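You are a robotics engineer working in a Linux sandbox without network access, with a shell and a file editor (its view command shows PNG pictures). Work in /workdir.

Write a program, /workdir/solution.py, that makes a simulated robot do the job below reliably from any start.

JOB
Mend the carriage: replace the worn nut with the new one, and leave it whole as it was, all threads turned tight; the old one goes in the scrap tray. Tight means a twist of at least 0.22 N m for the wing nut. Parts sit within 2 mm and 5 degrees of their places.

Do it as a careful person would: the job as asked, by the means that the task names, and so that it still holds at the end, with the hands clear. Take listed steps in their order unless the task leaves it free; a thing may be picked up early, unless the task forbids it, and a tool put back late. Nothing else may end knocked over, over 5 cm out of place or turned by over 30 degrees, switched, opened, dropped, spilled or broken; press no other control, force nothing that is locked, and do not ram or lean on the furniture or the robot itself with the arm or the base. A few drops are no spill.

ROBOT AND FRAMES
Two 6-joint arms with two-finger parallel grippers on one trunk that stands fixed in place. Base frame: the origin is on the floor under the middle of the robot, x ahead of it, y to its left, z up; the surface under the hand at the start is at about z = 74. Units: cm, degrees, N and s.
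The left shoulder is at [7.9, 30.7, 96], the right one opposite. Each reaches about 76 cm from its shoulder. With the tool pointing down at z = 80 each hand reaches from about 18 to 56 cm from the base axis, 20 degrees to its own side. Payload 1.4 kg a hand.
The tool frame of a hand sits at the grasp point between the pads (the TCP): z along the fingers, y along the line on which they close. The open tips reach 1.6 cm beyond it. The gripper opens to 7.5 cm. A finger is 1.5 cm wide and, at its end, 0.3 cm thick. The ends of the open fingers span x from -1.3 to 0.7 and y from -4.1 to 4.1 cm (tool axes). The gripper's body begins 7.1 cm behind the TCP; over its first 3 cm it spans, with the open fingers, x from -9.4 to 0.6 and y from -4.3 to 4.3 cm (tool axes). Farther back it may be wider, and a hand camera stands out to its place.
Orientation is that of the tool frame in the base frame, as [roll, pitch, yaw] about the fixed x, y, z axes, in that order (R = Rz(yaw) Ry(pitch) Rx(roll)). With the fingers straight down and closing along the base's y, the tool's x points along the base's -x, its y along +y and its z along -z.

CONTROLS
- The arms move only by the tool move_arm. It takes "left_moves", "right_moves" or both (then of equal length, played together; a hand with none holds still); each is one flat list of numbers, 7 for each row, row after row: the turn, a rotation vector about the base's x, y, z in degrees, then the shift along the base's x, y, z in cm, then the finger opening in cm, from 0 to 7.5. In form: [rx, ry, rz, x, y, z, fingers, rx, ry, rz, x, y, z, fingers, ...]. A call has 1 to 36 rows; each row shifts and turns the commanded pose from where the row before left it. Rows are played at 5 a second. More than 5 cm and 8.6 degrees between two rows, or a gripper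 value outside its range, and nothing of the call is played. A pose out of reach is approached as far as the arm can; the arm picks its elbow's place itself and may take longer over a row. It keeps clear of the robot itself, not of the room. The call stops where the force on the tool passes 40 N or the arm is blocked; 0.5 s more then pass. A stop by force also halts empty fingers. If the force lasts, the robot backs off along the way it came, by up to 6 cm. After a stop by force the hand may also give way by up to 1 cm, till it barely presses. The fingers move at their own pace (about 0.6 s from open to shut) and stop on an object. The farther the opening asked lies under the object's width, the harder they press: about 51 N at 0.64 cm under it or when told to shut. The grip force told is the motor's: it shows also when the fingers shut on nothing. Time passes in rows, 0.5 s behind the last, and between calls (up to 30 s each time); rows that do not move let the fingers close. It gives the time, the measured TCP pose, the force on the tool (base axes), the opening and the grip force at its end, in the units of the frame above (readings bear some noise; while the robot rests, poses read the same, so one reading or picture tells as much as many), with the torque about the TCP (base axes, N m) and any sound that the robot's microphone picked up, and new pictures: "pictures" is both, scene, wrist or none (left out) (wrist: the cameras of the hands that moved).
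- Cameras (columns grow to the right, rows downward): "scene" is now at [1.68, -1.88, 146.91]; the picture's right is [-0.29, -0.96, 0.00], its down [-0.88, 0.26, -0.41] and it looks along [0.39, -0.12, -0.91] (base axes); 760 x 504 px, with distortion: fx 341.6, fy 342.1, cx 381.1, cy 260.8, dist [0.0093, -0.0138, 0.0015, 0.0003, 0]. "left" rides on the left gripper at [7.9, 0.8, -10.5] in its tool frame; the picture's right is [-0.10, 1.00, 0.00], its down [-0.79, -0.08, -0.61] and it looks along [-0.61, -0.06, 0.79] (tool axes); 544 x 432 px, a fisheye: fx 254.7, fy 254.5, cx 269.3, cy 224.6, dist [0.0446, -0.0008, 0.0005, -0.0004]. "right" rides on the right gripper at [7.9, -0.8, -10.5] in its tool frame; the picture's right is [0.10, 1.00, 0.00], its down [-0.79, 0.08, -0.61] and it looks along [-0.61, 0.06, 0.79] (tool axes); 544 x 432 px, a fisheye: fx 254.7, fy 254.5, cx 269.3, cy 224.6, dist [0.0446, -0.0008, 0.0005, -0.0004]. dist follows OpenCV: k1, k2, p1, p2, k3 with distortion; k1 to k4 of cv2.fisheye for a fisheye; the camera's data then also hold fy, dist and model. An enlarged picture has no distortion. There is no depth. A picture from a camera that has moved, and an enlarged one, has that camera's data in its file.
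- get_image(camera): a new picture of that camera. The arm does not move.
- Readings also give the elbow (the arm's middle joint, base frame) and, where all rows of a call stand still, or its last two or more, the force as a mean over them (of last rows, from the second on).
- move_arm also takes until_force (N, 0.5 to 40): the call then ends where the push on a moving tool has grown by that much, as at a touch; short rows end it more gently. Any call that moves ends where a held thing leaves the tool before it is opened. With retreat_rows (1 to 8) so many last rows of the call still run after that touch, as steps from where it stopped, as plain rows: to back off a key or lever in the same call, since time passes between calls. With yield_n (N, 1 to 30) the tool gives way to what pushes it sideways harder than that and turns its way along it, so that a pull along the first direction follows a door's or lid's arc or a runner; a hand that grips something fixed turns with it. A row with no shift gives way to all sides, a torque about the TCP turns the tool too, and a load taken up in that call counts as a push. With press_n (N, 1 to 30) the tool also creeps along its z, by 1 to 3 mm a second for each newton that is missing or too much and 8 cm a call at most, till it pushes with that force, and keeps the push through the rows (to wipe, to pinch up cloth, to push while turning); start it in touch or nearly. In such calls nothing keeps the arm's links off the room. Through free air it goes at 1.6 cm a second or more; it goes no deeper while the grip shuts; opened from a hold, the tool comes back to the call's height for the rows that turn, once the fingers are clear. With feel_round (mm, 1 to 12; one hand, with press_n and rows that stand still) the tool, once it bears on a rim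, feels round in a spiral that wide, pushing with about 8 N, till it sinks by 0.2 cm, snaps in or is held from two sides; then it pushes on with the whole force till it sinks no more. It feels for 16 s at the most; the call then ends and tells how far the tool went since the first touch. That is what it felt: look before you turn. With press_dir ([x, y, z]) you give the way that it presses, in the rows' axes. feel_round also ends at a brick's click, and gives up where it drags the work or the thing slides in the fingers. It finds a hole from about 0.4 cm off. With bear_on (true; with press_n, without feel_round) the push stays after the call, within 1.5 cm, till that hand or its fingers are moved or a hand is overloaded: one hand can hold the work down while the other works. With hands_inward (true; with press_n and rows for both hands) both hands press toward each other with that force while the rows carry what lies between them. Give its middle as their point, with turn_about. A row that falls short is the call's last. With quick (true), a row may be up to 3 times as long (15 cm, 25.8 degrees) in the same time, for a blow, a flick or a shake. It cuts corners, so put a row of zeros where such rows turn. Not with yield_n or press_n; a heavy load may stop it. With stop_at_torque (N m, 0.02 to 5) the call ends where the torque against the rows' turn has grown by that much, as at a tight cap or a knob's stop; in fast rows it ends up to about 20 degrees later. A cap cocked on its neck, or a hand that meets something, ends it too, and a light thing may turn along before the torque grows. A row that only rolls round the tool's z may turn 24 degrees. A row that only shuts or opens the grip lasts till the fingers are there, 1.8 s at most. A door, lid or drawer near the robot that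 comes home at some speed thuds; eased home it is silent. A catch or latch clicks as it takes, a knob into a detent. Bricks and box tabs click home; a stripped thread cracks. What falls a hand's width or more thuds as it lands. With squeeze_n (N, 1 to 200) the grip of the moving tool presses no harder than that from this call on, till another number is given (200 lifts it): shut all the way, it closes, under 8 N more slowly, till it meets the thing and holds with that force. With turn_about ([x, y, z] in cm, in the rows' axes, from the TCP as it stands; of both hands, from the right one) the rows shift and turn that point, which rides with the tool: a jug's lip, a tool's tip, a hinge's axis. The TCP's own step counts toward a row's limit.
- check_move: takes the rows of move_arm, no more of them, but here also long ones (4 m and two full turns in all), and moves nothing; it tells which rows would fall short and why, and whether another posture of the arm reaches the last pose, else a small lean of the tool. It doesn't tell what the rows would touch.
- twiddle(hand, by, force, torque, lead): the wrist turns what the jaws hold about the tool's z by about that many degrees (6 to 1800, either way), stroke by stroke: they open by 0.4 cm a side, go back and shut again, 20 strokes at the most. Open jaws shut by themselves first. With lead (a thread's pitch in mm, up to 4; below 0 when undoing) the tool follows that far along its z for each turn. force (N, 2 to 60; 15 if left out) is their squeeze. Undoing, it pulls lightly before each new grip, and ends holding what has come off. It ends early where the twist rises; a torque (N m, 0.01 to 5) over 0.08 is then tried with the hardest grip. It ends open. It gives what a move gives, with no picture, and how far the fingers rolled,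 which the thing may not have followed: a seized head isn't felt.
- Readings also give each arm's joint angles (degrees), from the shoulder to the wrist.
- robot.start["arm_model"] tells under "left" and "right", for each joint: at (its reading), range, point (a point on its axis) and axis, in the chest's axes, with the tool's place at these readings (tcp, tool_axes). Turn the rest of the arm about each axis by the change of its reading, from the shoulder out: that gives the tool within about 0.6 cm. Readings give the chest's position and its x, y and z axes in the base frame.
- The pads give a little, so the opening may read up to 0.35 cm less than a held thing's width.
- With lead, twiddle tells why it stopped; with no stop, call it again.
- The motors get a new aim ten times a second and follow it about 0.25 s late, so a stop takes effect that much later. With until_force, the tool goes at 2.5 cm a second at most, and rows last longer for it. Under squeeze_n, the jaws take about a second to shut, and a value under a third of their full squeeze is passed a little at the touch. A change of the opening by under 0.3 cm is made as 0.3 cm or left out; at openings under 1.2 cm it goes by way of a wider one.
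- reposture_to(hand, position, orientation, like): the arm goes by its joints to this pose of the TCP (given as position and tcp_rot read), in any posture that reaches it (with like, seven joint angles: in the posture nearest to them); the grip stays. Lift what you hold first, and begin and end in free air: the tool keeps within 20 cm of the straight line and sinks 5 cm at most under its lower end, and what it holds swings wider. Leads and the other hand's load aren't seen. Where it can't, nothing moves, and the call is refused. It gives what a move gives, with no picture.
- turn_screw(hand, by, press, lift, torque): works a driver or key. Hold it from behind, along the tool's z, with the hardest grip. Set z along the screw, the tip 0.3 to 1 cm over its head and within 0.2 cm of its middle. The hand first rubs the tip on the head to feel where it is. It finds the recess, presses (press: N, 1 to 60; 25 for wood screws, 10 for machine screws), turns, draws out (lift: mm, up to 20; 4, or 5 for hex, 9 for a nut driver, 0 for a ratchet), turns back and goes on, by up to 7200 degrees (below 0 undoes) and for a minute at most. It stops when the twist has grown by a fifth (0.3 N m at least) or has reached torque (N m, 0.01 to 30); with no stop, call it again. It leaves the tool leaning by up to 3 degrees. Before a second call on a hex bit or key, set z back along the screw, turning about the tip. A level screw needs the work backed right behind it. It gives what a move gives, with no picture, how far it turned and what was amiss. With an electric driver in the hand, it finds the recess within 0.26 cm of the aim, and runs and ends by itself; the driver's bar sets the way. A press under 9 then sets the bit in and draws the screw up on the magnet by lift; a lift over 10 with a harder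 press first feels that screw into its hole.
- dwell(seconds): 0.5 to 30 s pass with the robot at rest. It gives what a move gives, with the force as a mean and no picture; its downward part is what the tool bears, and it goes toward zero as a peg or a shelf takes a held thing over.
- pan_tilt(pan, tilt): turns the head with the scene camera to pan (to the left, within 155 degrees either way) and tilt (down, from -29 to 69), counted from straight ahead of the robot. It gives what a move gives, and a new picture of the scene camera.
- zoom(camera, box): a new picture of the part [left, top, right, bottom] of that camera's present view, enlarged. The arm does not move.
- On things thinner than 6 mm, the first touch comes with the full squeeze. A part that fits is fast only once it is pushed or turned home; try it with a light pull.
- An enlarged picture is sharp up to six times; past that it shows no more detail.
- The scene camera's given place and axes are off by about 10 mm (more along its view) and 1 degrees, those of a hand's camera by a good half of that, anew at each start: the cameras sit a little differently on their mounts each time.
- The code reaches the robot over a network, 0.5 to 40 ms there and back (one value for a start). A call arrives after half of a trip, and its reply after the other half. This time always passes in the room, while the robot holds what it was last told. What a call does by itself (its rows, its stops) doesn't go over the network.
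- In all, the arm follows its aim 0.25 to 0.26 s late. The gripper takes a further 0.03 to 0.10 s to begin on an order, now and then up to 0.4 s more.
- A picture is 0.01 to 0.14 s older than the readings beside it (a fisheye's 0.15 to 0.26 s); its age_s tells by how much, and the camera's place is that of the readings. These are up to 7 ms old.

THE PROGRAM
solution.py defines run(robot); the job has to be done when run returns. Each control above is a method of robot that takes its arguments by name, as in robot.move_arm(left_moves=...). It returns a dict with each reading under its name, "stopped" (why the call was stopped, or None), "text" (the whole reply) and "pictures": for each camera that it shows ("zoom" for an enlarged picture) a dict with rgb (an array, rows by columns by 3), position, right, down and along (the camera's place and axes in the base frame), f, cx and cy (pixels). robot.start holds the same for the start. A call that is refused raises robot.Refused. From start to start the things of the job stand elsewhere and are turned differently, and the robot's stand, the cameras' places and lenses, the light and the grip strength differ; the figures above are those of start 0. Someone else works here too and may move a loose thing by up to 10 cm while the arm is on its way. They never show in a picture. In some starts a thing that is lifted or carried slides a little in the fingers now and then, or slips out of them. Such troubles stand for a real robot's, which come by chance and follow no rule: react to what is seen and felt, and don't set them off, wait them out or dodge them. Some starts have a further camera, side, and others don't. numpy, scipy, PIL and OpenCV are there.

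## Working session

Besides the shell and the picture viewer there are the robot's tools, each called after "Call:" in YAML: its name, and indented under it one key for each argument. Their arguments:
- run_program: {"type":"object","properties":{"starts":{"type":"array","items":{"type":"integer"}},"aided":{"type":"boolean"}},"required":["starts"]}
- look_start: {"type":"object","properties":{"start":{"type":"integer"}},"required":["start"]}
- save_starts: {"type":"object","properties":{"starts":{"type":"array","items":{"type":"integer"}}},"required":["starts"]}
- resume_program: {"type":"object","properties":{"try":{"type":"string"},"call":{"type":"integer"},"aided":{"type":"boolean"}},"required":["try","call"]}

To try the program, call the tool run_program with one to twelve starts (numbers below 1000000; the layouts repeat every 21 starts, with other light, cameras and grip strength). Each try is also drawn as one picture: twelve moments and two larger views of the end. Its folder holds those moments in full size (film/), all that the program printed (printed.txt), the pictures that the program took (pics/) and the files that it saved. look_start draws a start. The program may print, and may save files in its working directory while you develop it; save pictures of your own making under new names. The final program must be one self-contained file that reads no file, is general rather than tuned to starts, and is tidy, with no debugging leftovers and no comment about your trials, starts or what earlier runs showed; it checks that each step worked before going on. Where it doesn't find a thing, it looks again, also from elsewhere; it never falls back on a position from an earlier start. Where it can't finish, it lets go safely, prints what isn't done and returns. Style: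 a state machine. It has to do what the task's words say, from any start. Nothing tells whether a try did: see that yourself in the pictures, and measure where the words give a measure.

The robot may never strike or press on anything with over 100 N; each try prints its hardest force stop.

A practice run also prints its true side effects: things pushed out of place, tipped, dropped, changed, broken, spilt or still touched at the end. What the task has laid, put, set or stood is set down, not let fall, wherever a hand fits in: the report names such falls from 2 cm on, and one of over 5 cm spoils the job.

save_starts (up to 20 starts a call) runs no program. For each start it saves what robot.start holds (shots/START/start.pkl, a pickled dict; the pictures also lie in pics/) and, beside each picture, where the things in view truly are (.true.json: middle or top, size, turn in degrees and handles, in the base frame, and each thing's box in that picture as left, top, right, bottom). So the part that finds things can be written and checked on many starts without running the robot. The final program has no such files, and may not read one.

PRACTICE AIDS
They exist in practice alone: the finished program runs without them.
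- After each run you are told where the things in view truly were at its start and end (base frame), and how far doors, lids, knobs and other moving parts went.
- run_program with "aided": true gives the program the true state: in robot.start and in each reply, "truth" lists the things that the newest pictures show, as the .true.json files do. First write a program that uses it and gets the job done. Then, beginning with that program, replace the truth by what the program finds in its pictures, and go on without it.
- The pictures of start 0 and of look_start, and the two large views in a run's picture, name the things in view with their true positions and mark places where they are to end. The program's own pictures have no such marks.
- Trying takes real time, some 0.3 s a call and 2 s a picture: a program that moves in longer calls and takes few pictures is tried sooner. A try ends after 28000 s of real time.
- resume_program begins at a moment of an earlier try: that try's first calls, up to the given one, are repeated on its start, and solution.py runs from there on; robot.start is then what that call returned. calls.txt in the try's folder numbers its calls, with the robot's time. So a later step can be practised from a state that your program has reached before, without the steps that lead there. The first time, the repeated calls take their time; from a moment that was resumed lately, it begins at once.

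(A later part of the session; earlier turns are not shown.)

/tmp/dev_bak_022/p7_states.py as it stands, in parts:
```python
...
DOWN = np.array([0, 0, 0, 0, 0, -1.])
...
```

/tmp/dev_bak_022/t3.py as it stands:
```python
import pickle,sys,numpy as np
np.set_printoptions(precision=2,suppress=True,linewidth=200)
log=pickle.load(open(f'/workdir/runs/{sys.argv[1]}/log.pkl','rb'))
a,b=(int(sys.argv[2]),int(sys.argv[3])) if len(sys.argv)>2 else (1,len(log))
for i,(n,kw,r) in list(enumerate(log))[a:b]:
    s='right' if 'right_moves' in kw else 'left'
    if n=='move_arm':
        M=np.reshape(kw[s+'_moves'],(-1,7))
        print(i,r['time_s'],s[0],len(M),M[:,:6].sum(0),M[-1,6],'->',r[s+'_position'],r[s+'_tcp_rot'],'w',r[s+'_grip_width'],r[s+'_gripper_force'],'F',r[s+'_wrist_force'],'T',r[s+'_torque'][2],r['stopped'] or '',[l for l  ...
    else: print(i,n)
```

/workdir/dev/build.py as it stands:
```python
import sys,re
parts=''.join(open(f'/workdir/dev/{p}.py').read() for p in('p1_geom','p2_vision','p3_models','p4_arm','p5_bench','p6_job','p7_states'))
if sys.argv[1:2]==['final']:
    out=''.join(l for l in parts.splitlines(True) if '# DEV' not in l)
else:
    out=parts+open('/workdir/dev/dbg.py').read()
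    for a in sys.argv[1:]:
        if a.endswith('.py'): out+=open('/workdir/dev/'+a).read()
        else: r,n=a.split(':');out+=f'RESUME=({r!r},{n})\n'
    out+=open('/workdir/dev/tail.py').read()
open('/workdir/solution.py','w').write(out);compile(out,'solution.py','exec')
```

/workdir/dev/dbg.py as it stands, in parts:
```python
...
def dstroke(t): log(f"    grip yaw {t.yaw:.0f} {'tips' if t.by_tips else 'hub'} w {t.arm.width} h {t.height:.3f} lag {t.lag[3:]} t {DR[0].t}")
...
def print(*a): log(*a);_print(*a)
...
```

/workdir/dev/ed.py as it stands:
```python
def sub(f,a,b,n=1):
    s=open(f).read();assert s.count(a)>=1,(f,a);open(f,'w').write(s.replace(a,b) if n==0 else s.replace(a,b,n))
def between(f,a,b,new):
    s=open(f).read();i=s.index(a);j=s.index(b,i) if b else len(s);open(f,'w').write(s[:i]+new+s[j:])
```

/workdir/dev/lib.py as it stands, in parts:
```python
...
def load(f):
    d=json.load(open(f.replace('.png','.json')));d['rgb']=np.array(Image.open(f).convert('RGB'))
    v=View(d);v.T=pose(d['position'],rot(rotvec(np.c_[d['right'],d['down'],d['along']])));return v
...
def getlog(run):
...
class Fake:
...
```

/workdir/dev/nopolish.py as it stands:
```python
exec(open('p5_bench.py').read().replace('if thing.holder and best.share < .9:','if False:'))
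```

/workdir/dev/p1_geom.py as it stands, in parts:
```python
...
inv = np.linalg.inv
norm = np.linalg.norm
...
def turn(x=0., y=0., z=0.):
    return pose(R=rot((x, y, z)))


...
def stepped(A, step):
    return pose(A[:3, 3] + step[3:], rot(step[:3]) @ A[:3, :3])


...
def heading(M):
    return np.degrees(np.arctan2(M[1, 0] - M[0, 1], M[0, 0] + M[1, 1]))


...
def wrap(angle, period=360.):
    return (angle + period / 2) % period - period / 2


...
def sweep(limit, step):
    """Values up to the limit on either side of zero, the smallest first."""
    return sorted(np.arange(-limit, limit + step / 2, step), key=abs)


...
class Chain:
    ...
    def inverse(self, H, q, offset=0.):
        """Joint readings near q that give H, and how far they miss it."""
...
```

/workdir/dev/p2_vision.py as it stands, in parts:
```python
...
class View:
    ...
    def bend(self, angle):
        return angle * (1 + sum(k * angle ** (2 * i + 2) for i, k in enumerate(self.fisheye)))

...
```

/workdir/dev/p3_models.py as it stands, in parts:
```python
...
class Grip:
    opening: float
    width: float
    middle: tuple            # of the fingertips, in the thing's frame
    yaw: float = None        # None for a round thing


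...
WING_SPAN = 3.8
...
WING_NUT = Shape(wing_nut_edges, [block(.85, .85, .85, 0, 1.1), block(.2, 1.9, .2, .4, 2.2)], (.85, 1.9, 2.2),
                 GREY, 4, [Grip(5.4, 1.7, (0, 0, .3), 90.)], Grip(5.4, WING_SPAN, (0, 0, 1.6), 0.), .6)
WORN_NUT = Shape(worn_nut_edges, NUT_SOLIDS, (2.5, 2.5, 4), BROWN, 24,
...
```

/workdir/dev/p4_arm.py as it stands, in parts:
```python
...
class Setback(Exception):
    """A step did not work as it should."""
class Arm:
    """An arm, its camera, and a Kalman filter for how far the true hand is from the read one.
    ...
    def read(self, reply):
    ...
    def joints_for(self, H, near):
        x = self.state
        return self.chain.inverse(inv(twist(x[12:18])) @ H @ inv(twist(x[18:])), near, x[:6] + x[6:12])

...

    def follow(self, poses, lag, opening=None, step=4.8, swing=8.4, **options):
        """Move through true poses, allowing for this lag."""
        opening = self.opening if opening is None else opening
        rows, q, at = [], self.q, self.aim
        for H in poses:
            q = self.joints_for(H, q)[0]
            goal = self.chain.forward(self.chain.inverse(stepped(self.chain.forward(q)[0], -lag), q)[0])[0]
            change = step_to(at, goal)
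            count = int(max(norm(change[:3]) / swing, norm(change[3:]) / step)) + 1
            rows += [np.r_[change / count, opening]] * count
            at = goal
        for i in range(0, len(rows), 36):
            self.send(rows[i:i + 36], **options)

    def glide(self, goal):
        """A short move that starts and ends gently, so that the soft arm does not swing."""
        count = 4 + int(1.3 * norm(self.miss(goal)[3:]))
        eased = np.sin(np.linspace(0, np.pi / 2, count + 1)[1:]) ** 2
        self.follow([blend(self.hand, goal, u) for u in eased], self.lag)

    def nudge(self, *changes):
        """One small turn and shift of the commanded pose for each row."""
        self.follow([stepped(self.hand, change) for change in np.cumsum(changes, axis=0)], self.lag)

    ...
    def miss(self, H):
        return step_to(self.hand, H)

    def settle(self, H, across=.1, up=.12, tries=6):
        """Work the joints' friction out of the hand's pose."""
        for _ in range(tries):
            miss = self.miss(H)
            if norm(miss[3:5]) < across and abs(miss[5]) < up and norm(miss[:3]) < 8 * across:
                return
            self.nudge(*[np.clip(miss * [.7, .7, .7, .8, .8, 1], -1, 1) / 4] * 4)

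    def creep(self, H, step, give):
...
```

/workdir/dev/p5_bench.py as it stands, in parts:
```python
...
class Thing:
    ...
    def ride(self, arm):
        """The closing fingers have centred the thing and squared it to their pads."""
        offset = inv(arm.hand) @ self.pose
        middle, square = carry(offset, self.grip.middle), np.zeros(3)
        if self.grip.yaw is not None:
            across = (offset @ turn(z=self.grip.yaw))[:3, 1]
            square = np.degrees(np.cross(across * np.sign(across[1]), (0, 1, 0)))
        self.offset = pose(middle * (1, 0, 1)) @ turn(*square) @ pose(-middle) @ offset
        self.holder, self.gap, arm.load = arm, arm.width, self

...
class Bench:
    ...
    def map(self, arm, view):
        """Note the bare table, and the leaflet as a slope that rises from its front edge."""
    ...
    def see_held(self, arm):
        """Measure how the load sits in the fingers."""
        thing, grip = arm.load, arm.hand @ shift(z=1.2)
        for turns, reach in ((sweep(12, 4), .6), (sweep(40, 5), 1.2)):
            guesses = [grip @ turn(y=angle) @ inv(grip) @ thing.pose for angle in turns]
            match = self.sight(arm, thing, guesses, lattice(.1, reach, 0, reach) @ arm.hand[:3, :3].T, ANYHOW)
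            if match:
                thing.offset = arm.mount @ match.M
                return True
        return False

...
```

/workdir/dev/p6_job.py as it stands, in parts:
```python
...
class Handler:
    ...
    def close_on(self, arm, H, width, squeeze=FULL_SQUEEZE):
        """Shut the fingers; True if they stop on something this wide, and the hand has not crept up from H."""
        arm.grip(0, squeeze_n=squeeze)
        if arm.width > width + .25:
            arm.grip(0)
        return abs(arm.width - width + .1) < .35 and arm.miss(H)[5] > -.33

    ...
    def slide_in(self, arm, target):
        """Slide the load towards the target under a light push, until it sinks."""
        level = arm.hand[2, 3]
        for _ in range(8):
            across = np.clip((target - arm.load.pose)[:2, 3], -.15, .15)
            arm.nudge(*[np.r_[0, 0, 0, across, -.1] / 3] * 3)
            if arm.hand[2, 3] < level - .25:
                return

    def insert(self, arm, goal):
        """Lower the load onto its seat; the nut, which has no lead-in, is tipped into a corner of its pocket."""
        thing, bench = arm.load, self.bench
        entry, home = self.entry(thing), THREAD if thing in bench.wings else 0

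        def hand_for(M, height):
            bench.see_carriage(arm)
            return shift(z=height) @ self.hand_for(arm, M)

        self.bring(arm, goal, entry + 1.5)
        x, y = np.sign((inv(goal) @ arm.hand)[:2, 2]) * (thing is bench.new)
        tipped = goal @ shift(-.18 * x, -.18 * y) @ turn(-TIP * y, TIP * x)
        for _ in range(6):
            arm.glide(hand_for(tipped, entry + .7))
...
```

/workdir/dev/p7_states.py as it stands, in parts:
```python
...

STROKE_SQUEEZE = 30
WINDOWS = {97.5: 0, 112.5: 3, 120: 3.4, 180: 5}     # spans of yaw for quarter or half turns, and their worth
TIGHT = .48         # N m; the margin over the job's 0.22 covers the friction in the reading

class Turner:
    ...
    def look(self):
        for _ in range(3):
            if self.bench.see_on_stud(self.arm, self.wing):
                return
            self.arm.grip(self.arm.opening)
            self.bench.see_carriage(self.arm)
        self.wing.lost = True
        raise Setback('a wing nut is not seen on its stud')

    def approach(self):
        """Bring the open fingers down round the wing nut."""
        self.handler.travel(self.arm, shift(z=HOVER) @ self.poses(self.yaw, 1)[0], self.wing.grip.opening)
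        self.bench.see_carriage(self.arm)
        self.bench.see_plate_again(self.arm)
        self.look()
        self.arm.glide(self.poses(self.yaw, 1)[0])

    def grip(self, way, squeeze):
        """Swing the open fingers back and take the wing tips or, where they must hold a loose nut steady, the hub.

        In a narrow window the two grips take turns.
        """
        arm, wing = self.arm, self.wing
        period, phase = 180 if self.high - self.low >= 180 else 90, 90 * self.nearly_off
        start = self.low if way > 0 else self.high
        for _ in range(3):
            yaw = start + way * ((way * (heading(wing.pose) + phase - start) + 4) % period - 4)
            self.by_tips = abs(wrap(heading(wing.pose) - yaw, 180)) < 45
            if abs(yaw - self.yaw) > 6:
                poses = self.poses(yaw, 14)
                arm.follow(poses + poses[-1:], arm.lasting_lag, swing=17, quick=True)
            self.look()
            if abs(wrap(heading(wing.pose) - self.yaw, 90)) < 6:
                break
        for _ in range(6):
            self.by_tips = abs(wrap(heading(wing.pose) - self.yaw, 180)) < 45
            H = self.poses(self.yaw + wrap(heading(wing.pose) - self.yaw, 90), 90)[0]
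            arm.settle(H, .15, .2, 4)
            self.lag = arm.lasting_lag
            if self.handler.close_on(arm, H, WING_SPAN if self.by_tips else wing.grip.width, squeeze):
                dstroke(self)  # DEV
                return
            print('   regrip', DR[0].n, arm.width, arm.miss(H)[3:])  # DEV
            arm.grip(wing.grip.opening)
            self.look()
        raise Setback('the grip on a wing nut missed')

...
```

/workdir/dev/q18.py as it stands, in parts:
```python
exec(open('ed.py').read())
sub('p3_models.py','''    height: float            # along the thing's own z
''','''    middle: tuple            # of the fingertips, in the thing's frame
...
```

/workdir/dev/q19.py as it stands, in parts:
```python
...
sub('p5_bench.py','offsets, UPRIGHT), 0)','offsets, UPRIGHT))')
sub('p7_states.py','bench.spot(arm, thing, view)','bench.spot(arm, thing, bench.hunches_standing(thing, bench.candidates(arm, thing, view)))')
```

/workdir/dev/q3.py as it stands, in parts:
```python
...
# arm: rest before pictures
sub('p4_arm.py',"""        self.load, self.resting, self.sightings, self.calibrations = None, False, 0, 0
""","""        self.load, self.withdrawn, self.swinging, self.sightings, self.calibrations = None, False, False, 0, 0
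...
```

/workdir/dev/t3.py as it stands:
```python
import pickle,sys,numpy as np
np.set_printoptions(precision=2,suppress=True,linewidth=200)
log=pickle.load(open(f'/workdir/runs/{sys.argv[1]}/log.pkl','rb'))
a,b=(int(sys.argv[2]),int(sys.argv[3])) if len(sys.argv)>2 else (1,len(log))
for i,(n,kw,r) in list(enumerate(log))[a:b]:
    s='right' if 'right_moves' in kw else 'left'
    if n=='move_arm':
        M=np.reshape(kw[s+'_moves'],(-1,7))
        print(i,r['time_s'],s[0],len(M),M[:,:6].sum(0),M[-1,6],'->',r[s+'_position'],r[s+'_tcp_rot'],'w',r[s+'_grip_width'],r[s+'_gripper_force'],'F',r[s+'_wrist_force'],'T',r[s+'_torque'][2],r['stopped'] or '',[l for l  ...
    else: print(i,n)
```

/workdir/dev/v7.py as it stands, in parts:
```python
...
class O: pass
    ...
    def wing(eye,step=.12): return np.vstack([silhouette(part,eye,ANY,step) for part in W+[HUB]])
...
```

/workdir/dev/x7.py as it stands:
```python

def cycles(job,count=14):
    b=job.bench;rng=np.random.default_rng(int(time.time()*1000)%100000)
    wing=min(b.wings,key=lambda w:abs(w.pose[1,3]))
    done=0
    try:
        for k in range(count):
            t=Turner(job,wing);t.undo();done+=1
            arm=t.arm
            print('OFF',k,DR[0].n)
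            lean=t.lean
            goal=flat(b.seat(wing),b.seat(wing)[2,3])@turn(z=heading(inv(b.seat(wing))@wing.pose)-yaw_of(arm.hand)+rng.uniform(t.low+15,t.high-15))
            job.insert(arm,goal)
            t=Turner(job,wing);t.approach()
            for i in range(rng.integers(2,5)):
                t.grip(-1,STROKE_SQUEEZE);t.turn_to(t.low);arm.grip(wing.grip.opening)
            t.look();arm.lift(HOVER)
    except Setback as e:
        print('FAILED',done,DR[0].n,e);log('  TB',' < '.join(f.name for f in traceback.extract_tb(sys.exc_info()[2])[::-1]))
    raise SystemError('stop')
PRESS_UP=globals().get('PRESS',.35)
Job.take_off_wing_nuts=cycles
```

```bash
cd /workdir/dev && python3 - <<'EOF'
exec(open('ed.py').read())
s=open('p7_states.py').read()
a=s.index("        for _ in range(3):\n            yaw = start");b=s.index("        raise Setback('the grip on a wing nut missed')")
s=s[:a]+'''        for _ in range(8):
            yaw = start + way * ((way * (heading(wing.pose) + phase - start) + 4) % period - 4)
            self.by_tips = abs(wrap(heading(wing.pose) - yaw, 180)) < 45
            if abs(yaw - self.yaw) > 6:
                poses, lag = self.poses(yaw, 14), arm.lasting_lag
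                lag[5] = min(lag[5], self.lag[5])   # without the last stroke's press
                arm.follow(poses + poses[-1:], lag, swing=17, quick=True)
            self.look()
            askew = wrap(heading(wing.pose) + 90 * (not self.by_tips) - self.yaw, 180)
            if abs(askew) < 6:
                H = self.poses(self.yaw + askew, 90)[0]
                arm.settle(H, .15, .2, 4)
                self.lag = arm.lasting_lag
                if self.handler.close_on(arm, H, WING_SPAN if self.by_tips else wing.grip.width, squeeze):
                    dstroke(self)  # DEV
                    return
                log('   regrip', DR[0].n, arm.width, arm.miss(H)[3:])  # DEV
                arm.grip(wing.grip.opening)
'''+s[b:]
open('p7_states.py','w').write(s)
sub('p7_states.py','''        self.arm.glide(self.poses(self.yaw, 1)[0])
''','''        self.arm.glide(self.poses(self.yaw, 1)[0])
        self.lag = self.arm.lasting_lag
''')
sub('p4_arm.py','''                return
            self.nudge(*[np.clip(miss''','''                return
            if norm(miss[3:]) > 2.2:
                raise Setback(f'the {self.side} hand is held off its way')
            self.nudge(*[np.clip(miss''')
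sub('p3_models.py','''    yaw: float = None        # None for a round thing
''','''    yaw: float = None        # None if any will do
    on_flats: bool = True
''')
sub('p3_models.py','Grip(5.4, 1.7, (0, 0, .3), 90.)','Grip(5.4, 1.7, (0, 0, .3), 90., False)')
sub('p5_bench.py','''        if self.grip.yaw is not None:
            across''','''        if self.grip.yaw is not None and self.grip.on_flats:
            across''')
sub('p5_bench.py','''        for turns, reach in ((sweep(12, 4), .6), (sweep(40, 5), 1.2)):
            guesses = [grip @ turn(y=angle) @ inv(grip) @ thing.pose for angle in turns]
''','''        for tips, spins, reach in ((sweep(12, 4), [0], .6), (sweep(40, 5), sweep(10, 10), 1.2)):
            guesses = [grip @ turn(y=tip) @ inv(grip) @ thing.pose @ turn(z=z) for tip, z in product(tips, spins)]
''')
EOF
sed -n 55,95p p7_states.py; cat > t29.py <<'EOF'
# first settle step sizes: how large the miss is before settling
import pickle,glob,sys,numpy as np
big=[]
for f in [p for pat in sys.argv[1:] for p in sorted(glob.glob('/workdir/runs/'+pat+'/log.pkl'))]:
    log=pickle.load(open(f,'rb'));run=0
    for i,(n,kw,r) in enumerate(log):
        if n!='move_arm': continue
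        s='right' if 'right_moves' in kw else 'left';M=np.reshape(kw[s+'_moves'],(-1,7))
        sat=len(M)==4 and np.abs(M[:,3:6].sum(0)).max()>.95 and np.ptp(M[:,3:6],axis=0).max()<.03
        run=run+1 if sat else 0
        if run==2: big.append((f.split('/')[-2],i))
print(big)
EOF
python3 t29.py '043_*' '045_*' '032_*'
```

```text
        self.bench.see_carriage(self.arm)
        self.bench.see_plate_again(self.arm)
        self.look()
        self.arm.glide(self.poses(self.yaw, 1)[0])
        self.lag = self.arm.lasting_lag

    def grip(self, way, squeeze):
        """Swing the open fingers back and take the wing tips or, where they must hold a loose nut steady, the hub.

        In a narrow window the two grips take turns.
        """
        arm, wing = self.arm, self.wing
        period, phase = 180 if self.high - self.low >= 180 else 90, 90 * self.nearly_off
        start = self.low if way > 0 else self.high
        for _ in range(8):
            yaw = start + way * ((way * (heading(wing.pose) + phase - start) + 4) % period - 4)
            self.by_tips = abs(wrap(heading(wing.pose) - yaw, 180)) < 45
            if abs(yaw - self.yaw) > 6:
                poses, lag = self.poses(yaw, 14), arm.lasting_lag
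                lag[5] = min(lag[5], self.lag[5])   # without the last stroke's press
                arm.follow(poses + poses[-1:], lag, swing=17, quick=True)
            self.look()
            askew = wrap(heading(wing.pose) + 90 * (not self.by_tips) - self.yaw, 180)
            if abs(askew) < 6:
                H = self.poses(self.yaw + askew, 90)[0]
                arm.settle(H, .15, .2, 4)
                self.lag = arm.lasting_lag
                if self.handler.close_on(arm, H, WING_SPAN if self.by_tips else wing.grip.width, squeeze):
                    dstroke(self)  # DEV
                    return
                log('   regrip', DR[0].n, arm.width, arm.miss(H)[3:])  # DEV
                arm.grip(wing.grip.opening)
        raise Setback('the grip on a wing nut missed')

    def turn_to(self, yaw, torque=TIGHT):
        """Turn the gripped wing nut, unless the twist grows by this torque first; a loose one is pressed down."""
        before, press = self.yaw, self.nearly_off * (1.1 if self.by_tips else .3)
        try:
            self.arm.follow(self.poses(yaw, 7.6), self.lag - DOWN * press, stop_at_torque=torque)
        except Setback:
            self.yaw, self.lag = yaw_of(self.arm.hand), np.zeros(6)
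[('045_start246', 84), ('045_start246', 234), ('045_start246', 242), ('045_start267', 221), ('032_start204', 101)]
```

```bash
cd /workdir/dev && python3 t3.py 045_start246 77 90 | cut -c1-200; echo; python3 t3.py 045_start267 214 226 | cut -c1-200; echo; python3 t3.py 032_start204 94 106 | cut -c1-200
```

```text
77 85.3 r 1 [0. 0. 0. 0. 0. 0.] 0.0 -> [52.87, 1.34, 81.8] [174.7, 30.8, 169.2] w 3.72 50.1 F [0.7, 0.2, 1.0] T -0.02  []
78 88.4 r 12 [-1.87 -2.02 89.87  0.27 -1.1  -0.15] 0.0 -> [53.25, 0.11, 81.75] [178.2, 31.5, -100.1] w 3.69 49.2 F [-9.5, -4.0, 0.0] T -0.08  []
79 89.3 r 1 [0. 0. 0. 0. 0. 0.] 5.4 -> [53.26, 0.23, 81.77] [178.1, 31.3, -99.4] w 5.39 0.1 F [-0.5, -0.5, 0.0] T -0.03  []
80 91.5 r 8 [  1.92   2.05 -89.88  -0.29   1.12  -0.46] 5.4 -> [50.02, 1.42, 80.08] [177.6, 24.9, 173.0] w 5.39 0.0 F [-5.6, -0.4, 0.1] T 0.14  []
81 dwell
82 zoom
83 94.2 r 4 [ 0.65 -0.97 -0.96  1.03 -0.31  1.02] 5.4 -> [50.11, 1.0, 80.4] [178.3, 24.1, 173.1] w 5.39 0.0 F [-7.1, -1.5, -0.1] T 0.14  []
84 95.6 r 4 [ 0.96 -0.95 -0.91  1.    0.04  0.93] 5.4 -> [54.42, 0.87, 82.93] [173.6, 30.9, 167.3] w 5.39 0.0 F [-1.4, -1.3, -0.3] T 0.07  []
85 96.9 r 4 [-0.81  0.37 -0.73 -1.01  0.23 -1.02] 5.4 -> [53.85, 1.21, 81.87] [174.0, 31.8, 166.0] w 5.39 0.2 F [-5.7, -4.8, -0.5] T 0.1  []
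86 98.2 r 4 [-0.45  0.93  0.35 -0.66 -0.04 -0.49] 5.4 -> [53.16, 1.09, 81.24] [174.9, 30.9, 166.9] w 5.39 0.1 F [-0.3, -1.3, -0.6] T -0.03  []
87 99.3 r 1 [0. 0. 0. 0. 0. 0.] 0.0 -> [53.19, 1.34, 81.23] [174.5, 31.0, 166.8] w 1.58 49.8 F [-0.8, -0.7, -0.5] T 0.02  []
88 102.5 r 13 [-2.52 -1.51 91.82  0.11 -1.25  0.1 ] 0.0 -> [53.36, 0.36, 81.28] [178.5, 31.3, -99.3] w 1.58 49.6 F [7.0, 4.2, -0.5] T -0.05  []
89 103.5 r 1 [0. 0. 0. 0. 0. 0.] 5.4 -> [53.22, 0.24, 81.34] [178.1, 31.0, -99.4] w 5.39 0.1 F [-1.0, 0.3, -0.9] T 0.0  []

214 295.8 r 1 [0. 0. 0. 0. 0. 0.] 0.0 -> [52.78, 1.31, 82.22] [175.6, 30.7, 169.2] w 3.75 26.7 F [1.7, 1.2, 0.8] T -0.06  []
215 298.8 r 12 [-1.77 -2.25 89.96  0.41 -0.96 -1.19] 0.0 -> [53.22, 0.08, 82.1] [178.7, 31.1, -99.3] w 3.75 27.3 F [-7.0, -3.2, 2.0] T -0.08  []
216 299.7 r 1 [0. 0. 0. 0. 0. 0.] 5.4 -> [53.32, 0.21, 81.77] [179.1, 31.3, -99.2] w 5.43 0.1 F [-1.4, -0.3, -0.2] T 0.02  []
217 301.9 r 8 [  2.06   2.09 -89.92  -0.32   1.21   0.15] 5.4 -> [50.01, 1.63, 80.05] [177.8, 25.2, 173.0] w 5.32 0.0 F [-10.6, -5.6, -0.2] T 0.16  []
218 dwell
219 zoom
220 304.6 r 4 [ 0.77 -0.96 -0.95  1.04 -0.44  1.02] 5.4 -> [50.08, 1.21, 80.59] [178.3, 24.3, 172.9] w 5.32 0.0 F [-7.3, -1.4, 0.1] T 0.17  []
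221 306.0 r 4 [ 0.95 -0.95 -0.92  1.02 -0.09  1.02] 5.4 -> [54.6, 0.83, 83.03] [173.4, 31.4, 166.7] w 5.32 0.1 F [-6.8, -5.7, -0.2] T 0.04  []
222 307.4 r 4 [-0.91  0.55 -0.17 -1.02  0.3  -1.02] 5.4 -> [53.96, 1.3, 82.05] [173.7, 31.9, 166.3] w 5.32 0.1 F [3.7, 2.8, 0.1] T -0.03  []
223 308.7 r 4 [-0.65  0.85  0.23 -0.78 -0.08 -0.07] 5.4 -> [53.05, 1.11, 81.67] [175.3, 31.0, 167.3] w 5.32 0.0 F [-1.6, -1.9, -0.2] T 0.03  []
224 310.9 r 1 [0. 0. 0. 0. 0. 0.] 0.0 -> [53.06, 1.34, 81.77] [174.8, 31.1, 167.0] w 1.59 29.1 F [-0.9, -1.7, -0.5] T 0.02  []
225 314.1 r 13 [-2.6  -1.55 91.48  0.22 -0.98 -0.06] 0.0 -> [53.32, 0.23, 81.71] [178.5, 31.0, -99.8] w 1.59 28.7 F [-9.5, -3.3, -0.2] T -0.11  []

94 106.2 r 1 [0. 0. 0. 0. 0. 0.] 0.0 -> [52.9, 1.4, 81.96] [174.8, 30.8, 168.8] w 3.71 50.1 F [0.3, -1.1, 1.5] T 0.06  []
95 109.1 r 12 [-2.13 -1.83 90.02  0.31 -1.09 -0.22] 0.0 -> [53.3, 0.15, 81.88] [178.1, 31.1, -100.3] w 3.71 49.5 F [-8.9, -2.8, -0.6] T -0.09  []
96 110.0 r 1 [0. 0. 0. 0. 0. 0.] 5.4 -> [53.27, 0.23, 81.89] [178.4, 31.1, -99.5] w 5.41 0.0 F [0.5, 0.1, 0.0] T -0.04  []
97 112.2 r 8 [  2.09   1.87 -90.    -0.32   1.09  -0.47] 5.4 -> [50.0, 1.6, 80.05] [177.1, 25.4, 173.0] w 5.41 0.0 F [-5.6, -0.6, 1.3] T 0.12  []
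98 dwell
99 zoom
100 114.9 r 4 [ 0.41 -0.98 -0.99  1.04 -0.41  1.01] 5.4 -> [50.1, 0.94, 80.13] [178.5, 24.0, 173.2] w 5.41 0.0 F [-10.8, -4.1, 0.5] T 0.14  []
101 116.2 r 4 [ 1.09 -0.95 -0.89  1.01  0.13  1.02] 5.4 -> [54.3, 1.01, 82.67] [173.3, 31.0, 167.1] w 5.41 0.1 F [0.5, 0.4, -0.3] T 0.04  []
102 117.5 r 4 [-0.98  0.37 -0.32 -1.02  0.16 -1.02] 5.4 -> [53.87, 1.23, 81.8] [174.1, 31.8, 166.9] w 5.41 0.1 F [2.0, 1.0, 0.4] T 0.01  []
103 118.8 r 4 [-0.39  0.8   0.13 -0.72 -0.02 -0.31] 5.4 -> [53.15, 1.23, 81.46] [174.8, 31.2, 167.0] w 5.41 0.0 F [2.0, 1.8, -0.6] T 0.03  []
104 119.8 r 1 [0. 0. 0. 0. 0. 0.] 0.0 -> [53.09, 1.33, 81.38] [174.6, 31.0, 166.9] w 1.56 49.7 F [-1.5, -1.4, 0.7] T 0.02  []
105 122.9 r 13 [-2.45 -1.06 91.74  0.17 -1.15 -0.05] 0.0 -> [53.29, 0.31, 81.34] [178.5, 31.0, -99.6] w 1.56 49.8 F [-4.7, -3.0, 0.0] T -0.06  []
```

```bash
cd /workdir/dev && cat > t30.py <<'EOF'
exec(open('lib.py').read())
import sys
run=sys.argv[1];log=getlog(run)
for n in map(int,sys.argv[2:]):
    name,kw,r=log[n];s='right' if 'right_moves' in kw else 'left';M=np.reshape(kw[s+'_moves'],(-1,7))
    a=Arm(Fake(log),s);p=next(x[2] for x in log[n-1::-1] if s+'_grip_width' in x[2]);a.read(p)
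    H,q=a.reading,a.q;print(n,'start',q)
    for row in M:
        H=stepped(H,row[:6]);q2=a.chain.inverse(H,q)[0];print('   ',row[:6],q2-q);q=q2
    a.read(r);print('  end',q,'read',a.q)
print(a.chain.low,a.chain.high)
EOF
python3 t30.py 045_start246 80 155 78; python3 t30.py 045_start248 194
```

```text
80 start [ 28.33  64.61  43.86  52.68  64.47 -48.5 ]
    [  0.3    0.21 -12.78  -0.12   0.09  -0.45] [  0.76  -5.37  12.05 -12.13   4.67  13.85]
    [  0.27   0.29 -12.83  -0.13   0.14   0.02] [ 1.03 -3.36  6.93 -7.56  5.83 13.24]
    [  0.27   0.29 -12.84  -0.09   0.16   0.01] [ 1.2  -1.9   3.96 -4.54  6.61 12.67]
    [  0.27   0.3  -12.85  -0.05   0.18   0.  ] [ 1.3  -0.72  1.49 -1.73  7.02 12.34]
    [  0.27   0.31 -12.85  -0.01   0.19  -0.  ] [ 1.32  0.39 -0.83  1.02  7.07 12.3 ]
    [  0.27   0.32 -12.86   0.04   0.19  -0.01] [ 1.24  1.54 -3.24  3.79  6.75 12.55]
    [  0.26   0.33 -12.87   0.08   0.18  -0.02] [ 1.09  2.9  -6.02  6.73  6.05 13.06]
    [0. 0. 0. 0. 0. 0.] [0. 0. 0. 0. 0. 0.]
  end [ 36.27  58.09  58.22  38.27 108.47  41.52] read [ 37.22  57.98  59.67  42.29 105.27  40.98]
155 start [ 28.46  64.34  43.64  53.02  64.87 -48.48]
    [  0.22   0.27 -12.9   -0.15   0.06  -0.42] [  0.78  -5.37  11.94 -11.84   4.77  13.91]
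    [  0.27   0.28 -12.84  -0.14   0.13   0.02] [ 1.03 -3.31  6.79 -7.36  5.82 13.21]
    [  0.27   0.28 -12.84  -0.1    0.16   0.01] [ 1.19 -1.85  3.83 -4.36  6.57 12.66]
    [  0.28   0.29 -12.85  -0.05   0.18   0.  ] [ 1.29 -0.65  1.35 -1.57  6.97 12.35]
    [  0.27   0.3  -12.85  -0.01   0.19  -0.  ] [ 1.29  0.46 -0.98  1.16  6.99 12.32]
    [  0.27   0.31 -12.86   0.04   0.19  -0.01] [ 1.21  1.63 -3.41  3.93  6.65 12.58]
    [  0.26   0.32 -12.87   0.08   0.18  -0.02] [ 1.06  3.03 -6.25  6.87  5.95 13.09]
    [0. 0. 0. 0. 0. 0.] [0. 0. 0. 0. 0. 0.]
  end [ 36.32  58.28  56.91  39.83 108.59  41.64] read [ 36.23  57.26  59.19  37.78 108.23  41.59]
78 start [ 36.21  56.97  59.31  37.81 108.06  41.36]
    [-0.14 -0.14  6.99 -0.1  -0.06 -0.12] [-0.53 -1.61  3.64 -4.07 -3.23 -7.08]
    [-0.15 -0.19  7.55 -0.04 -0.11  0.01] [-0.69 -1.31  2.74 -3.17 -3.77 -7.52]
    [-0.15 -0.18  7.54 -0.02 -0.11  0.01] [-0.74 -0.87  1.83 -2.18 -3.98 -7.36]
    [-0.16 -0.18  7.54 -0.01 -0.11  0.  ] [-0.77 -0.47  1.   -1.22 -4.12 -7.25]
    [-0.16 -0.18  7.54  0.01 -0.11  0.  ] [-0.78 -0.09  0.2  -0.28 -4.18 -7.2 ]
    [-0.16 -0.17  7.54  0.02 -0.11 -0.  ] [-0.78  0.29 -0.6   0.66 -4.17 -7.21]
    [-0.16 -0.17  7.53  0.04 -0.1  -0.  ] [-0.75  0.68 -1.41  1.61 -4.08 -7.28]
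    [-0.16 -0.17  7.53  0.05 -0.1  -0.01] [-0.71  1.09 -2.27  2.58 -3.91 -7.41]
    [-0.16 -0.16  7.53  0.07 -0.09 -0.01] [-0.66  1.57 -3.25  3.62 -3.68 -7.59]
    [-0.16 -0.16  7.53  0.08 -0.08 -0.01] [-0.59  2.11 -4.33  4.67 -3.36 -7.81]
    [-0.16 -0.16  7.53  0.09 -0.07 -0.01] [-0.51  2.81 -5.73  5.87 -2.98 -8.05]
    [-0.16 -0.16  7.52  0.1  -0.06 -0.01] [-0.42  3.85 -7.8   7.36 -2.54 -8.29]
  end [ 28.28  65.02  43.33  53.26  64.05 -48.68] read [ 28.22  63.65  45.86  51.14  64.58 -47.78]
[-148.    -88.     27.77  -88.      2.   -118.  ] [173. 118. 175.  88. 178. 118.]
194 start [ 27.88  65.13  41.32  63.08 103.45  56.8 ]
    [ -0.06  -0.33 -12.94  -0.04   0.07   0.23] [ -0.21  -2.67   4.85  -5.29  -2.65 -13.18]
    [ -0.08  -0.32 -12.91  -0.02   0.08   0.  ] [ -0.27  -1.75   3.56  -4.19  -3.3  -12.93]
    [ -0.08  -0.32 -12.89  -0.01   0.09   0.  ] [ -0.31  -1.06   2.17  -2.68  -3.75 -12.72]
    [ -0.08  -0.32 -12.87   0.01   0.09   0.  ] [ -0.33  -0.45   0.92  -1.18  -4.   -12.59]
    [ -0.09  -0.31 -12.85   0.02   0.09   0.01] [ -0.33   0.13  -0.27   0.32  -4.06 -12.55]
    [ -0.09  -0.31 -12.83   0.04   0.08   0.01] [ -0.32   0.72  -1.48   1.82  -3.92 -12.63]
    [ -0.09  -0.31 -12.81   0.05   0.07   0.  ] [ -0.29   1.36  -2.77   3.33  -3.58 -12.79]
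    [0. 0. 0. 0. 0. 0.] [0. 0. 0. 0. 0. 0.]
  end [ 25.81  61.42  48.31  55.19  78.19 -32.58] read [ 26.08  61.82  47.26  55.59  78.34 -31.81]
[-148.    -88.     27.75  -88.      2.   -118.  ] [173. 118. 175.  88. 178. 118.]
```

```bash
cd /workdir/dev && python3 - <<'EOF'
exec(open('ed.py').read())
sub('p4_arm.py','''    def follow(self, poses, lag, opening=None, step=4.8, swing=8.4, **options):
        """Move through true poses, allowing for this lag."""
''','''    def follow(self, poses, lag, opening=None, step=4.8, swing=8.4, bend=np.inf, **options):
        """Move through true poses, allowing for this lag, with limits on each row's shift, turn and elbow bend."""
''')
sub('p4_arm.py','''            q = self.joints_for(H, q)[0]
            goal =''','''            elbow, q = q[2], self.joints_for(H, q)[0]
            goal =''')
sub('p4_arm.py','norm(change[3:]) / step)) + 1','norm(change[3:]) / step, abs(q[2] - elbow) / bend)) + 1')
sub('p7_states.py','swing=17, quick=True)','swing=17, bend=BEND, quick=True)')
sub('p7_states.py','self.lag - DOWN * press, stop_at_torque=torque)','self.lag - DOWN * press, bend=BEND, stop_at_torque=torque)')
sub('p7_states.py','''STROKE_SQUEEZE = 30
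''','''STROKE_SQUEEZE = 30
BEND = 3.           # degrees a row; a faster elbow throws the hand off the stud's axis
''')
EOF
python3 build.py x7.py
```

```text
(no output)
```

Call:
run_program:
  starts: [246,267,288,290,282,284]
  aided: true

```text
start 246: the program ran to its end; ended at 2350 s after 1743 calls; force stops 0; side effects: none; picture: runs/046_start246/film.png
truly, at the start (base frame, cm): new nut middle [39.9, 21.6, 76.0], turned 148.0 degrees; keeper plate middle [53.5, 7.0, 78.4], turned -90.0 degrees; wing nut middle [53.5, 13.4, 79.9], turned -90.0 degrees; wing nut middle [53.5, 0.6, 79.9], turned -90.0 degrees; worn nut middle [53.5, 7.0, 79.2], turned -90.0 degrees; scrap tray top [56.0, -29.0, 74.4], turned -93.0 degrees; scrap tray middle [56.0, -29.0, 75.4], turned -93.0 degrees
truly, at the end (base frame, cm): new nut middle [39.9, 21.6, 76.0], turned 148.0 degrees; keeper plate middle [53.5, 7.0, 78.4], turned -90.0 degrees; wing nut middle [53.5, 13.4, 79.9], turned -90.0 degrees; wing nut middle [53.5, 0.6, 80.5], turned 78.0 degrees; worn nut middle [53.5, 7.0, 79.2], turned -90.0 degrees; scrap tray top [56.0, -29.0, 74.4], turned -93.0 degrees; scrap tray middle [56.0, -29.0, 75.4], turned -93.0 degrees; leaflet middle [84.9, 14.1, 87.3], turned -103.0 degrees
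OFF 0 254
OFF 1 374
OFF 2 480
OFF 3 597
OFF 4 686
OFF 5 771
OFF 6 896
OFF 7 1011
OFF 8 1117
OFF 9 1232
OFF 10 1351
OFF 11 1466
OFF 12 1553
OFF 13 1661
STOPPED

start 267: the program ran to its end; ended at 2265 s after 1641 calls; force stops 0; side effects: none; picture: runs/046_start267/film.png
truly, at the start (base frame, cm): new nut middle [39.9, 21.7, 76.0], turned 148.0 degrees; keeper plate middle [53.5, 7.0, 78.4], turned -90.0 degrees; wing nut middle [53.5, 13.4, 79.9], turned -90.0 degrees; wing nut middle [53.5, 0.6, 79.9], turned -90.0 degrees; worn nut middle [53.5, 7.0, 79.2], turned -90.0 degrees; scrap tray top [56.0, -29.0, 74.4], turned -93.0 degrees; scrap tray middle [56.0, -29.0, 75.4], turned -93.0 degrees
truly, at the end (base frame, cm): new nut middle [39.9, 21.7, 76.0], turned 148.0 degrees; keeper plate middle [53.5, 7.0, 78.4], turned -90.0 degrees; wing nut middle [53.5, 13.4, 79.9], turned -90.0 degrees; wing nut middle [53.5, 0.6, 80.6], turned -102.0 degrees; worn nut middle [53.5, 7.0, 79.2], turned -90.0 degrees; scrap tray top [56.0, -29.0, 74.4], turned -93.0 degrees; scrap tray middle [56.0, -29.0, 75.4], turned -93.0 degrees; leaflet middle [84.8, 14.2, 87.3], turned -103.0 degrees
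OFF 0 254
OFF 1 374
OFF 2 490
OFF 3 587
OFF 4 672
OFF 5 787
OFF 6 917
OFF 7 1001
OFF 8 1117
OFF 9 1214
OFF 10 1300
OFF 11 1385
OFF 12 1486
OFF 13 1587
STOPPED

start 288: the program ran to its end; ended at 2141 s after 1623 calls; force stops 0; side effects: none; picture: runs/046_start288/film.png
truly, at the start (base frame, cm): new nut middle [39.9, 21.6, 76.0], turned 148.0 degrees; keeper plate middle [53.5, 7.0, 78.4], turned -90.0 degrees; wing nut middle [53.5, 13.4, 79.9], turned -90.0 degrees; wing nut middle [53.5, 0.6, 79.9], turned -90.0 degrees; worn nut middle [53.5, 7.0, 79.2], turned -90.0 degrees; scrap tray top [56.0, -29.0, 74.4], turned -93.0 degrees
truly, at the end (base frame, cm): new nut middle [39.9, 21.6, 76.0], turned 148.0 degrees; keeper plate middle [53.5, 7.0, 78.4], turned -90.0 degrees; wing nut middle [53.5, 13.4, 79.9], turned -90.0 degrees; wing nut middle [53.5, 0.6, 80.6], turned -100.0 degrees; worn nut middle [53.5, 7.0, 79.2], turned -90.0 degrees; scrap tray top [56.0, -29.0, 74.4], turned -93.0 degrees; scrap tray middle [56.0, -29.0, 75.4], turned -93.0 degrees; leaflet middle [84.9, 14.1, 87.3], turned -103.0 degrees
OFF 0 260
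OFF 1 385
OFF 2 489
OFF 3 572
OFF 4 656
OFF 5 760
OFF 6 841
OFF 7 932
OFF 8 1019
OFF 9 1137
OFF 10 1252
OFF 11 1385
OFF 12 1473
OFF 13 1568
STOPPED

start 290: the program ran to its end; ended at 2442 s after 1814 calls; force stops 0; side effects: none; picture: runs/046_start290/film.png
truly, at the start (base frame, cm): new nut middle [53.1, 32.8, 76.0], turned 135.0 degrees; keeper plate middle [53.5, 12.0, 78.4], turned -90.0 degrees; wing nut middle [53.5, 18.4, 79.9], turned -90.0 degrees; wing nut middle [53.5, 5.6, 79.9], turned -90.0 degrees; worn nut middle [53.5, 12.0, 79.2], turned -90.0 degrees; scrap tray top [56.0, -24.0, 74.4], turned -93.0 degrees; scrap tray middle [56.0, -24.0, 75.4], turned -93.0 degrees; leaflet middle [74.1, 12.5, 87.3], turned -78.0 degrees
truly, at the end (base frame, cm): new nut middle [53.1, 32.8, 76.0], turned 135.0 degrees; keeper plate middle [53.5, 12.0, 78.4], turned -90.0 degrees; wing nut middle [53.5, 18.4, 79.9], turned -90.0 degrees; wing nut middle [53.5, 5.6, 80.5], turned 7.0 degrees; worn nut middle [53.5, 12.0, 79.2], turned -90.0 degrees; scrap tray top [56.0, -24.0, 74.4], turned -93.0 degrees; leaflet middle [74.1, 12.5, 87.3], turned -78.0 degrees; scrap tray middle [56.0, -24.0, 75.4], turned -93.0 degrees
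OFF 0 248
OFF 1 346
OFF 2 452
OFF 3 542
OFF 4 657
OFF 5 744
OFF 6 888
OFF 7 1018
OFF 8 1102
OFF 9 1255
OFF 10 1381
OFF 11 1511
OFF 12 1645
OFF 13 1733
STOPPED

start 282: the program ran to its end; ended at 2620 s after 1697 calls; force stops 0; side effects: none; picture: runs/046_start282/film.png
truly, at the start (base frame, cm): new nut middle [40.8, 19.5, 76.0], turned 40.0 degrees; keeper plate middle [53.5, 17.0, 78.4], turned -90.0 degrees; wing nut middle [53.5, 23.4, 79.9], turned -90.0 degrees; wing nut middle [53.5, 10.6, 79.9], turned -90.0 degrees; worn nut middle [53.5, 17.0, 79.2], turned -90.0 degrees; scrap tray top [56.0, -19.0, 74.4], turned -93.0 degrees; scrap tray middle [56.0, -19.0, 75.4], turned -93.0 degrees
truly, at the end (base frame, cm): new nut middle [40.8, 19.5, 76.0], turned 40.0 degrees; keeper plate middle [53.5, 17.0, 78.4], turned -90.0 degrees; wing nut middle [53.5, 23.4, 79.9], turned -90.0 degrees; wing nut middle [53.5, 10.6, 80.4], turned 69.0 degrees; worn nut middle [53.5, 17.0, 79.2], turned -90.0 degrees; scrap tray top [56.0, -19.0, 74.4], turned -93.0 degrees; scrap tray middle [56.0, -19.0, 75.4], turned -93.0 degrees; leaflet middle [89.8, 26.7, 87.3], turned -91.0 degrees
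OFF 0 167
OFF 1 306
OFF 2 442
OFF 3 553
OFF 4 654
OFF 5 748
OFF 6 883
OFF 7 1013
OFF 8 1121
OFF 9 1255
OFF 10 1343
OFF 11 1449
OFF 12 1534
OFF 13 1627
STOPPED

start 284: the program ran to its end; ended at 2201 s after 1706 calls; force stops 0; side effects: none; picture: runs/046_start284/film.png
truly, at the start (base frame, cm): new nut middle [34.2, 20.6, 76.0], turned 153.0 degrees; keeper plate middle [53.5, 17.0, 78.4], turned -90.0 degrees; wing nut middle [53.5, 23.4, 79.9], turned -90.0 degrees; wing nut middle [53.5, 10.6, 79.9], turned -90.0 degrees; worn nut middle [53.5, 17.0, 79.2], turned -90.0 degrees; scrap tray top [56.0, -19.0, 74.4], turned -93.0 degrees; scrap tray middle [56.0, -19.0, 75.4], turned -93.0 degrees
truly, at the end (base frame, cm): new nut middle [34.2, 20.6, 76.0], turned 153.0 degrees; keeper plate middle [53.5, 17.0, 78.4], turned -90.0 degrees; wing nut middle [53.5, 23.4, 79.9], turned -90.0 degrees; wing nut middle [53.5, 10.6, 80.6], turned 93.0 degrees; worn nut middle [53.5, 17.0, 79.2], turned -90.0 degrees; scrap tray top [56.0, -19.0, 74.4], turned -93.0 degrees; leaflet middle [84.5, 9.1, 87.3], turned -103.0 degrees; scrap tray middle [56.0, -19.0, 75.4], turned -93.0 degrees
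OFF 0 272
OFF 1 382
OFF 2 484
OFF 3 577
OFF 4 681
OFF 5 766
OFF 6 873
OFF 7 961
OFF 8 1047
OFF 9 1166
OFF 10 1300
OFF 11 1392
OFF 12 1517
OFF 13 1650
STOPPED
```

```bash
cd /workdir/dev && mkdir -p bak/046 && cp p*.py bak/046/ && python3 t29.py '046_*'; grep -c regrip ../runs/046_*/detail.txt; grep -n "STATE\|PLAN\|WINDOW\|TB" ../runs/043_start215/detail.txt | cut -c1-140; grep -n "STATE\|PLAN\|WINDOW\|TB" ../runs/043_start221/detail.txt | cut -c1-140
```

```text
[]
../runs/046_start246/detail.txt:6
../runs/046_start267/detail.txt:3
../runs/046_start282/detail.txt:5
../runs/046_start284/detail.txt:10
../runs/046_start288/detail.txt:5
../runs/046_start290/detail.txt:12
1:STATE find_carriage call 0 t 0.0 cpu 1
4:STATE calibrate_arms call 7 t 5.2 cpu 2
8:STATE survey_table call 26 t 26.5 cpu 5
14:STATE take_off_wing_nuts call 51 t 50.8 cpu 9
15:WINDOW right 18 -60.0 120.0
59:WINDOW left 18 -112.5 67.5
100:STATE take_off_plate call 314 t 508.3 cpu 26
110:STATE scrap_worn_nut call 357 t 554.6 cpu 28
111:PLAN worn nut (4.06, 'right', 18, 38, '[ 50.45 -33.74  74.4 ] h-37.1 t0.0')
123:STATE seat_new_nut call 399 t 604.8 cpu 30
124:PLAN new nut (5.5, 'left', 24, 15, '[47.47  2.69 77.2 ] h-179.6 t0.0')
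128:  TB look < pick < fetch < put_on_seat < seat_new_nut < run
132:STATE seat_new_nut call 413 t 621.5 cpu 32
133:PLAN new nut (7.81, 'left', 30, -45, '[47.47  2.69 77.2 ] h-179.6 t0.0')
219:  TB insert < put_on_seat < seat_new_nut < run
228:STATE seat_new_nut call 769 t 966.5 cpu 54
229:PLAN new nut (5.23, 'right', 24, 75, '[47.47  2.69 77.2 ] h-179.6 t0.0')
242:STATE put_on_plate call 820 t 1024.4 cpu 58
243:PLAN keeper plate (4.65, 'left', 12, -89, '[47.47  2.69 78.  ] h0.4 t0.0')
256:STATE put_on_wing_nuts call 882 t 1091.0 cpu 60
257:PLAN wing nut (3.0, 'right', 12, 42, '[47.52 -3.71 79.5 ] h142.5 t0.0')
270:STATE put_on_wing_nuts call 935 t 1147.9 cpu 63
271:WINDOW right 18 -60.0 120.0
320:PLAN wing nut (2.89, 'left', 12, -15, '[47.42  9.09 79.5 ] h-105.0 t0.0')
333:STATE put_on_wing_nuts call 1146 t 1441.8 cpu 73
334:WINDOW left 18 -112.5 67.5
380:STATE check_scrap_tray call 1285 t 1668.7 cpu 80
384:STATE clear_hands call 1292 t 1676.6 cpu 81
1:STATE find_carriage call 0 t 0.0 cpu 1
4:STATE calibrate_arms call 7 t 5.8 cpu 2
7:STATE survey_table call 26 t 26.2 cpu 5
11:STATE take_off_wing_nuts call 50 t 49.8 cpu 9
12:WINDOW left 18 -97.5 22.5
78:WINDOW left 18 -97.5 82.5
120:STATE take_off_plate call 409 t 603.4 cpu 29
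130:STATE scrap_worn_nut call 452 t 648.4 cpu 31
131:PLAN worn nut (8.99, 'right', 48, 45, '[ 56.2  -18.72  74.4 ] h-29.4 t0.0')
142:PLAN worn nut (3.18, 'right', 12, 38, '[ 56.2  -18.72  74.4 ] h-44.6 t0.0')
155:STATE seat_new_nut call 532 t 738.6 cpu 36
156:PLAN new nut (4.33, 'left', 12, -38, '[52.33 17.47 77.2 ] h0.6 t0.0')
169:STATE put_on_plate call 582 t 789.6 cpu 39
170:PLAN keeper plate (4.11, 'left', 12, -89, '[52.33 17.47 78.  ] h0.6 t0.0')
183:STATE put_on_wing_nuts call 641 t 850.6 cpu 41
184:PLAN wing nut (3.79, 'left', 18, -31, '[52.4  11.07 79.5 ] h67.5 t0.0')
198:STATE put_on_wing_nuts call 692 t 898.8 cpu 43
199:WINDOW left 18 -97.5 22.5
294:PLAN wing nut (2.78, 'left', 12, -1, '[52.26 23.87 79.5 ] h-97.5 t0.0')
307:STATE put_on_wing_nuts call 962 t 1239.6 cpu 58
308:WINDOW left 18 -97.5 82.5
375:STATE check_scrap_tray call 1122 t 1484.8 cpu 68
379:STATE clear_hands call 1129 t 1493.0 cpu 69
```

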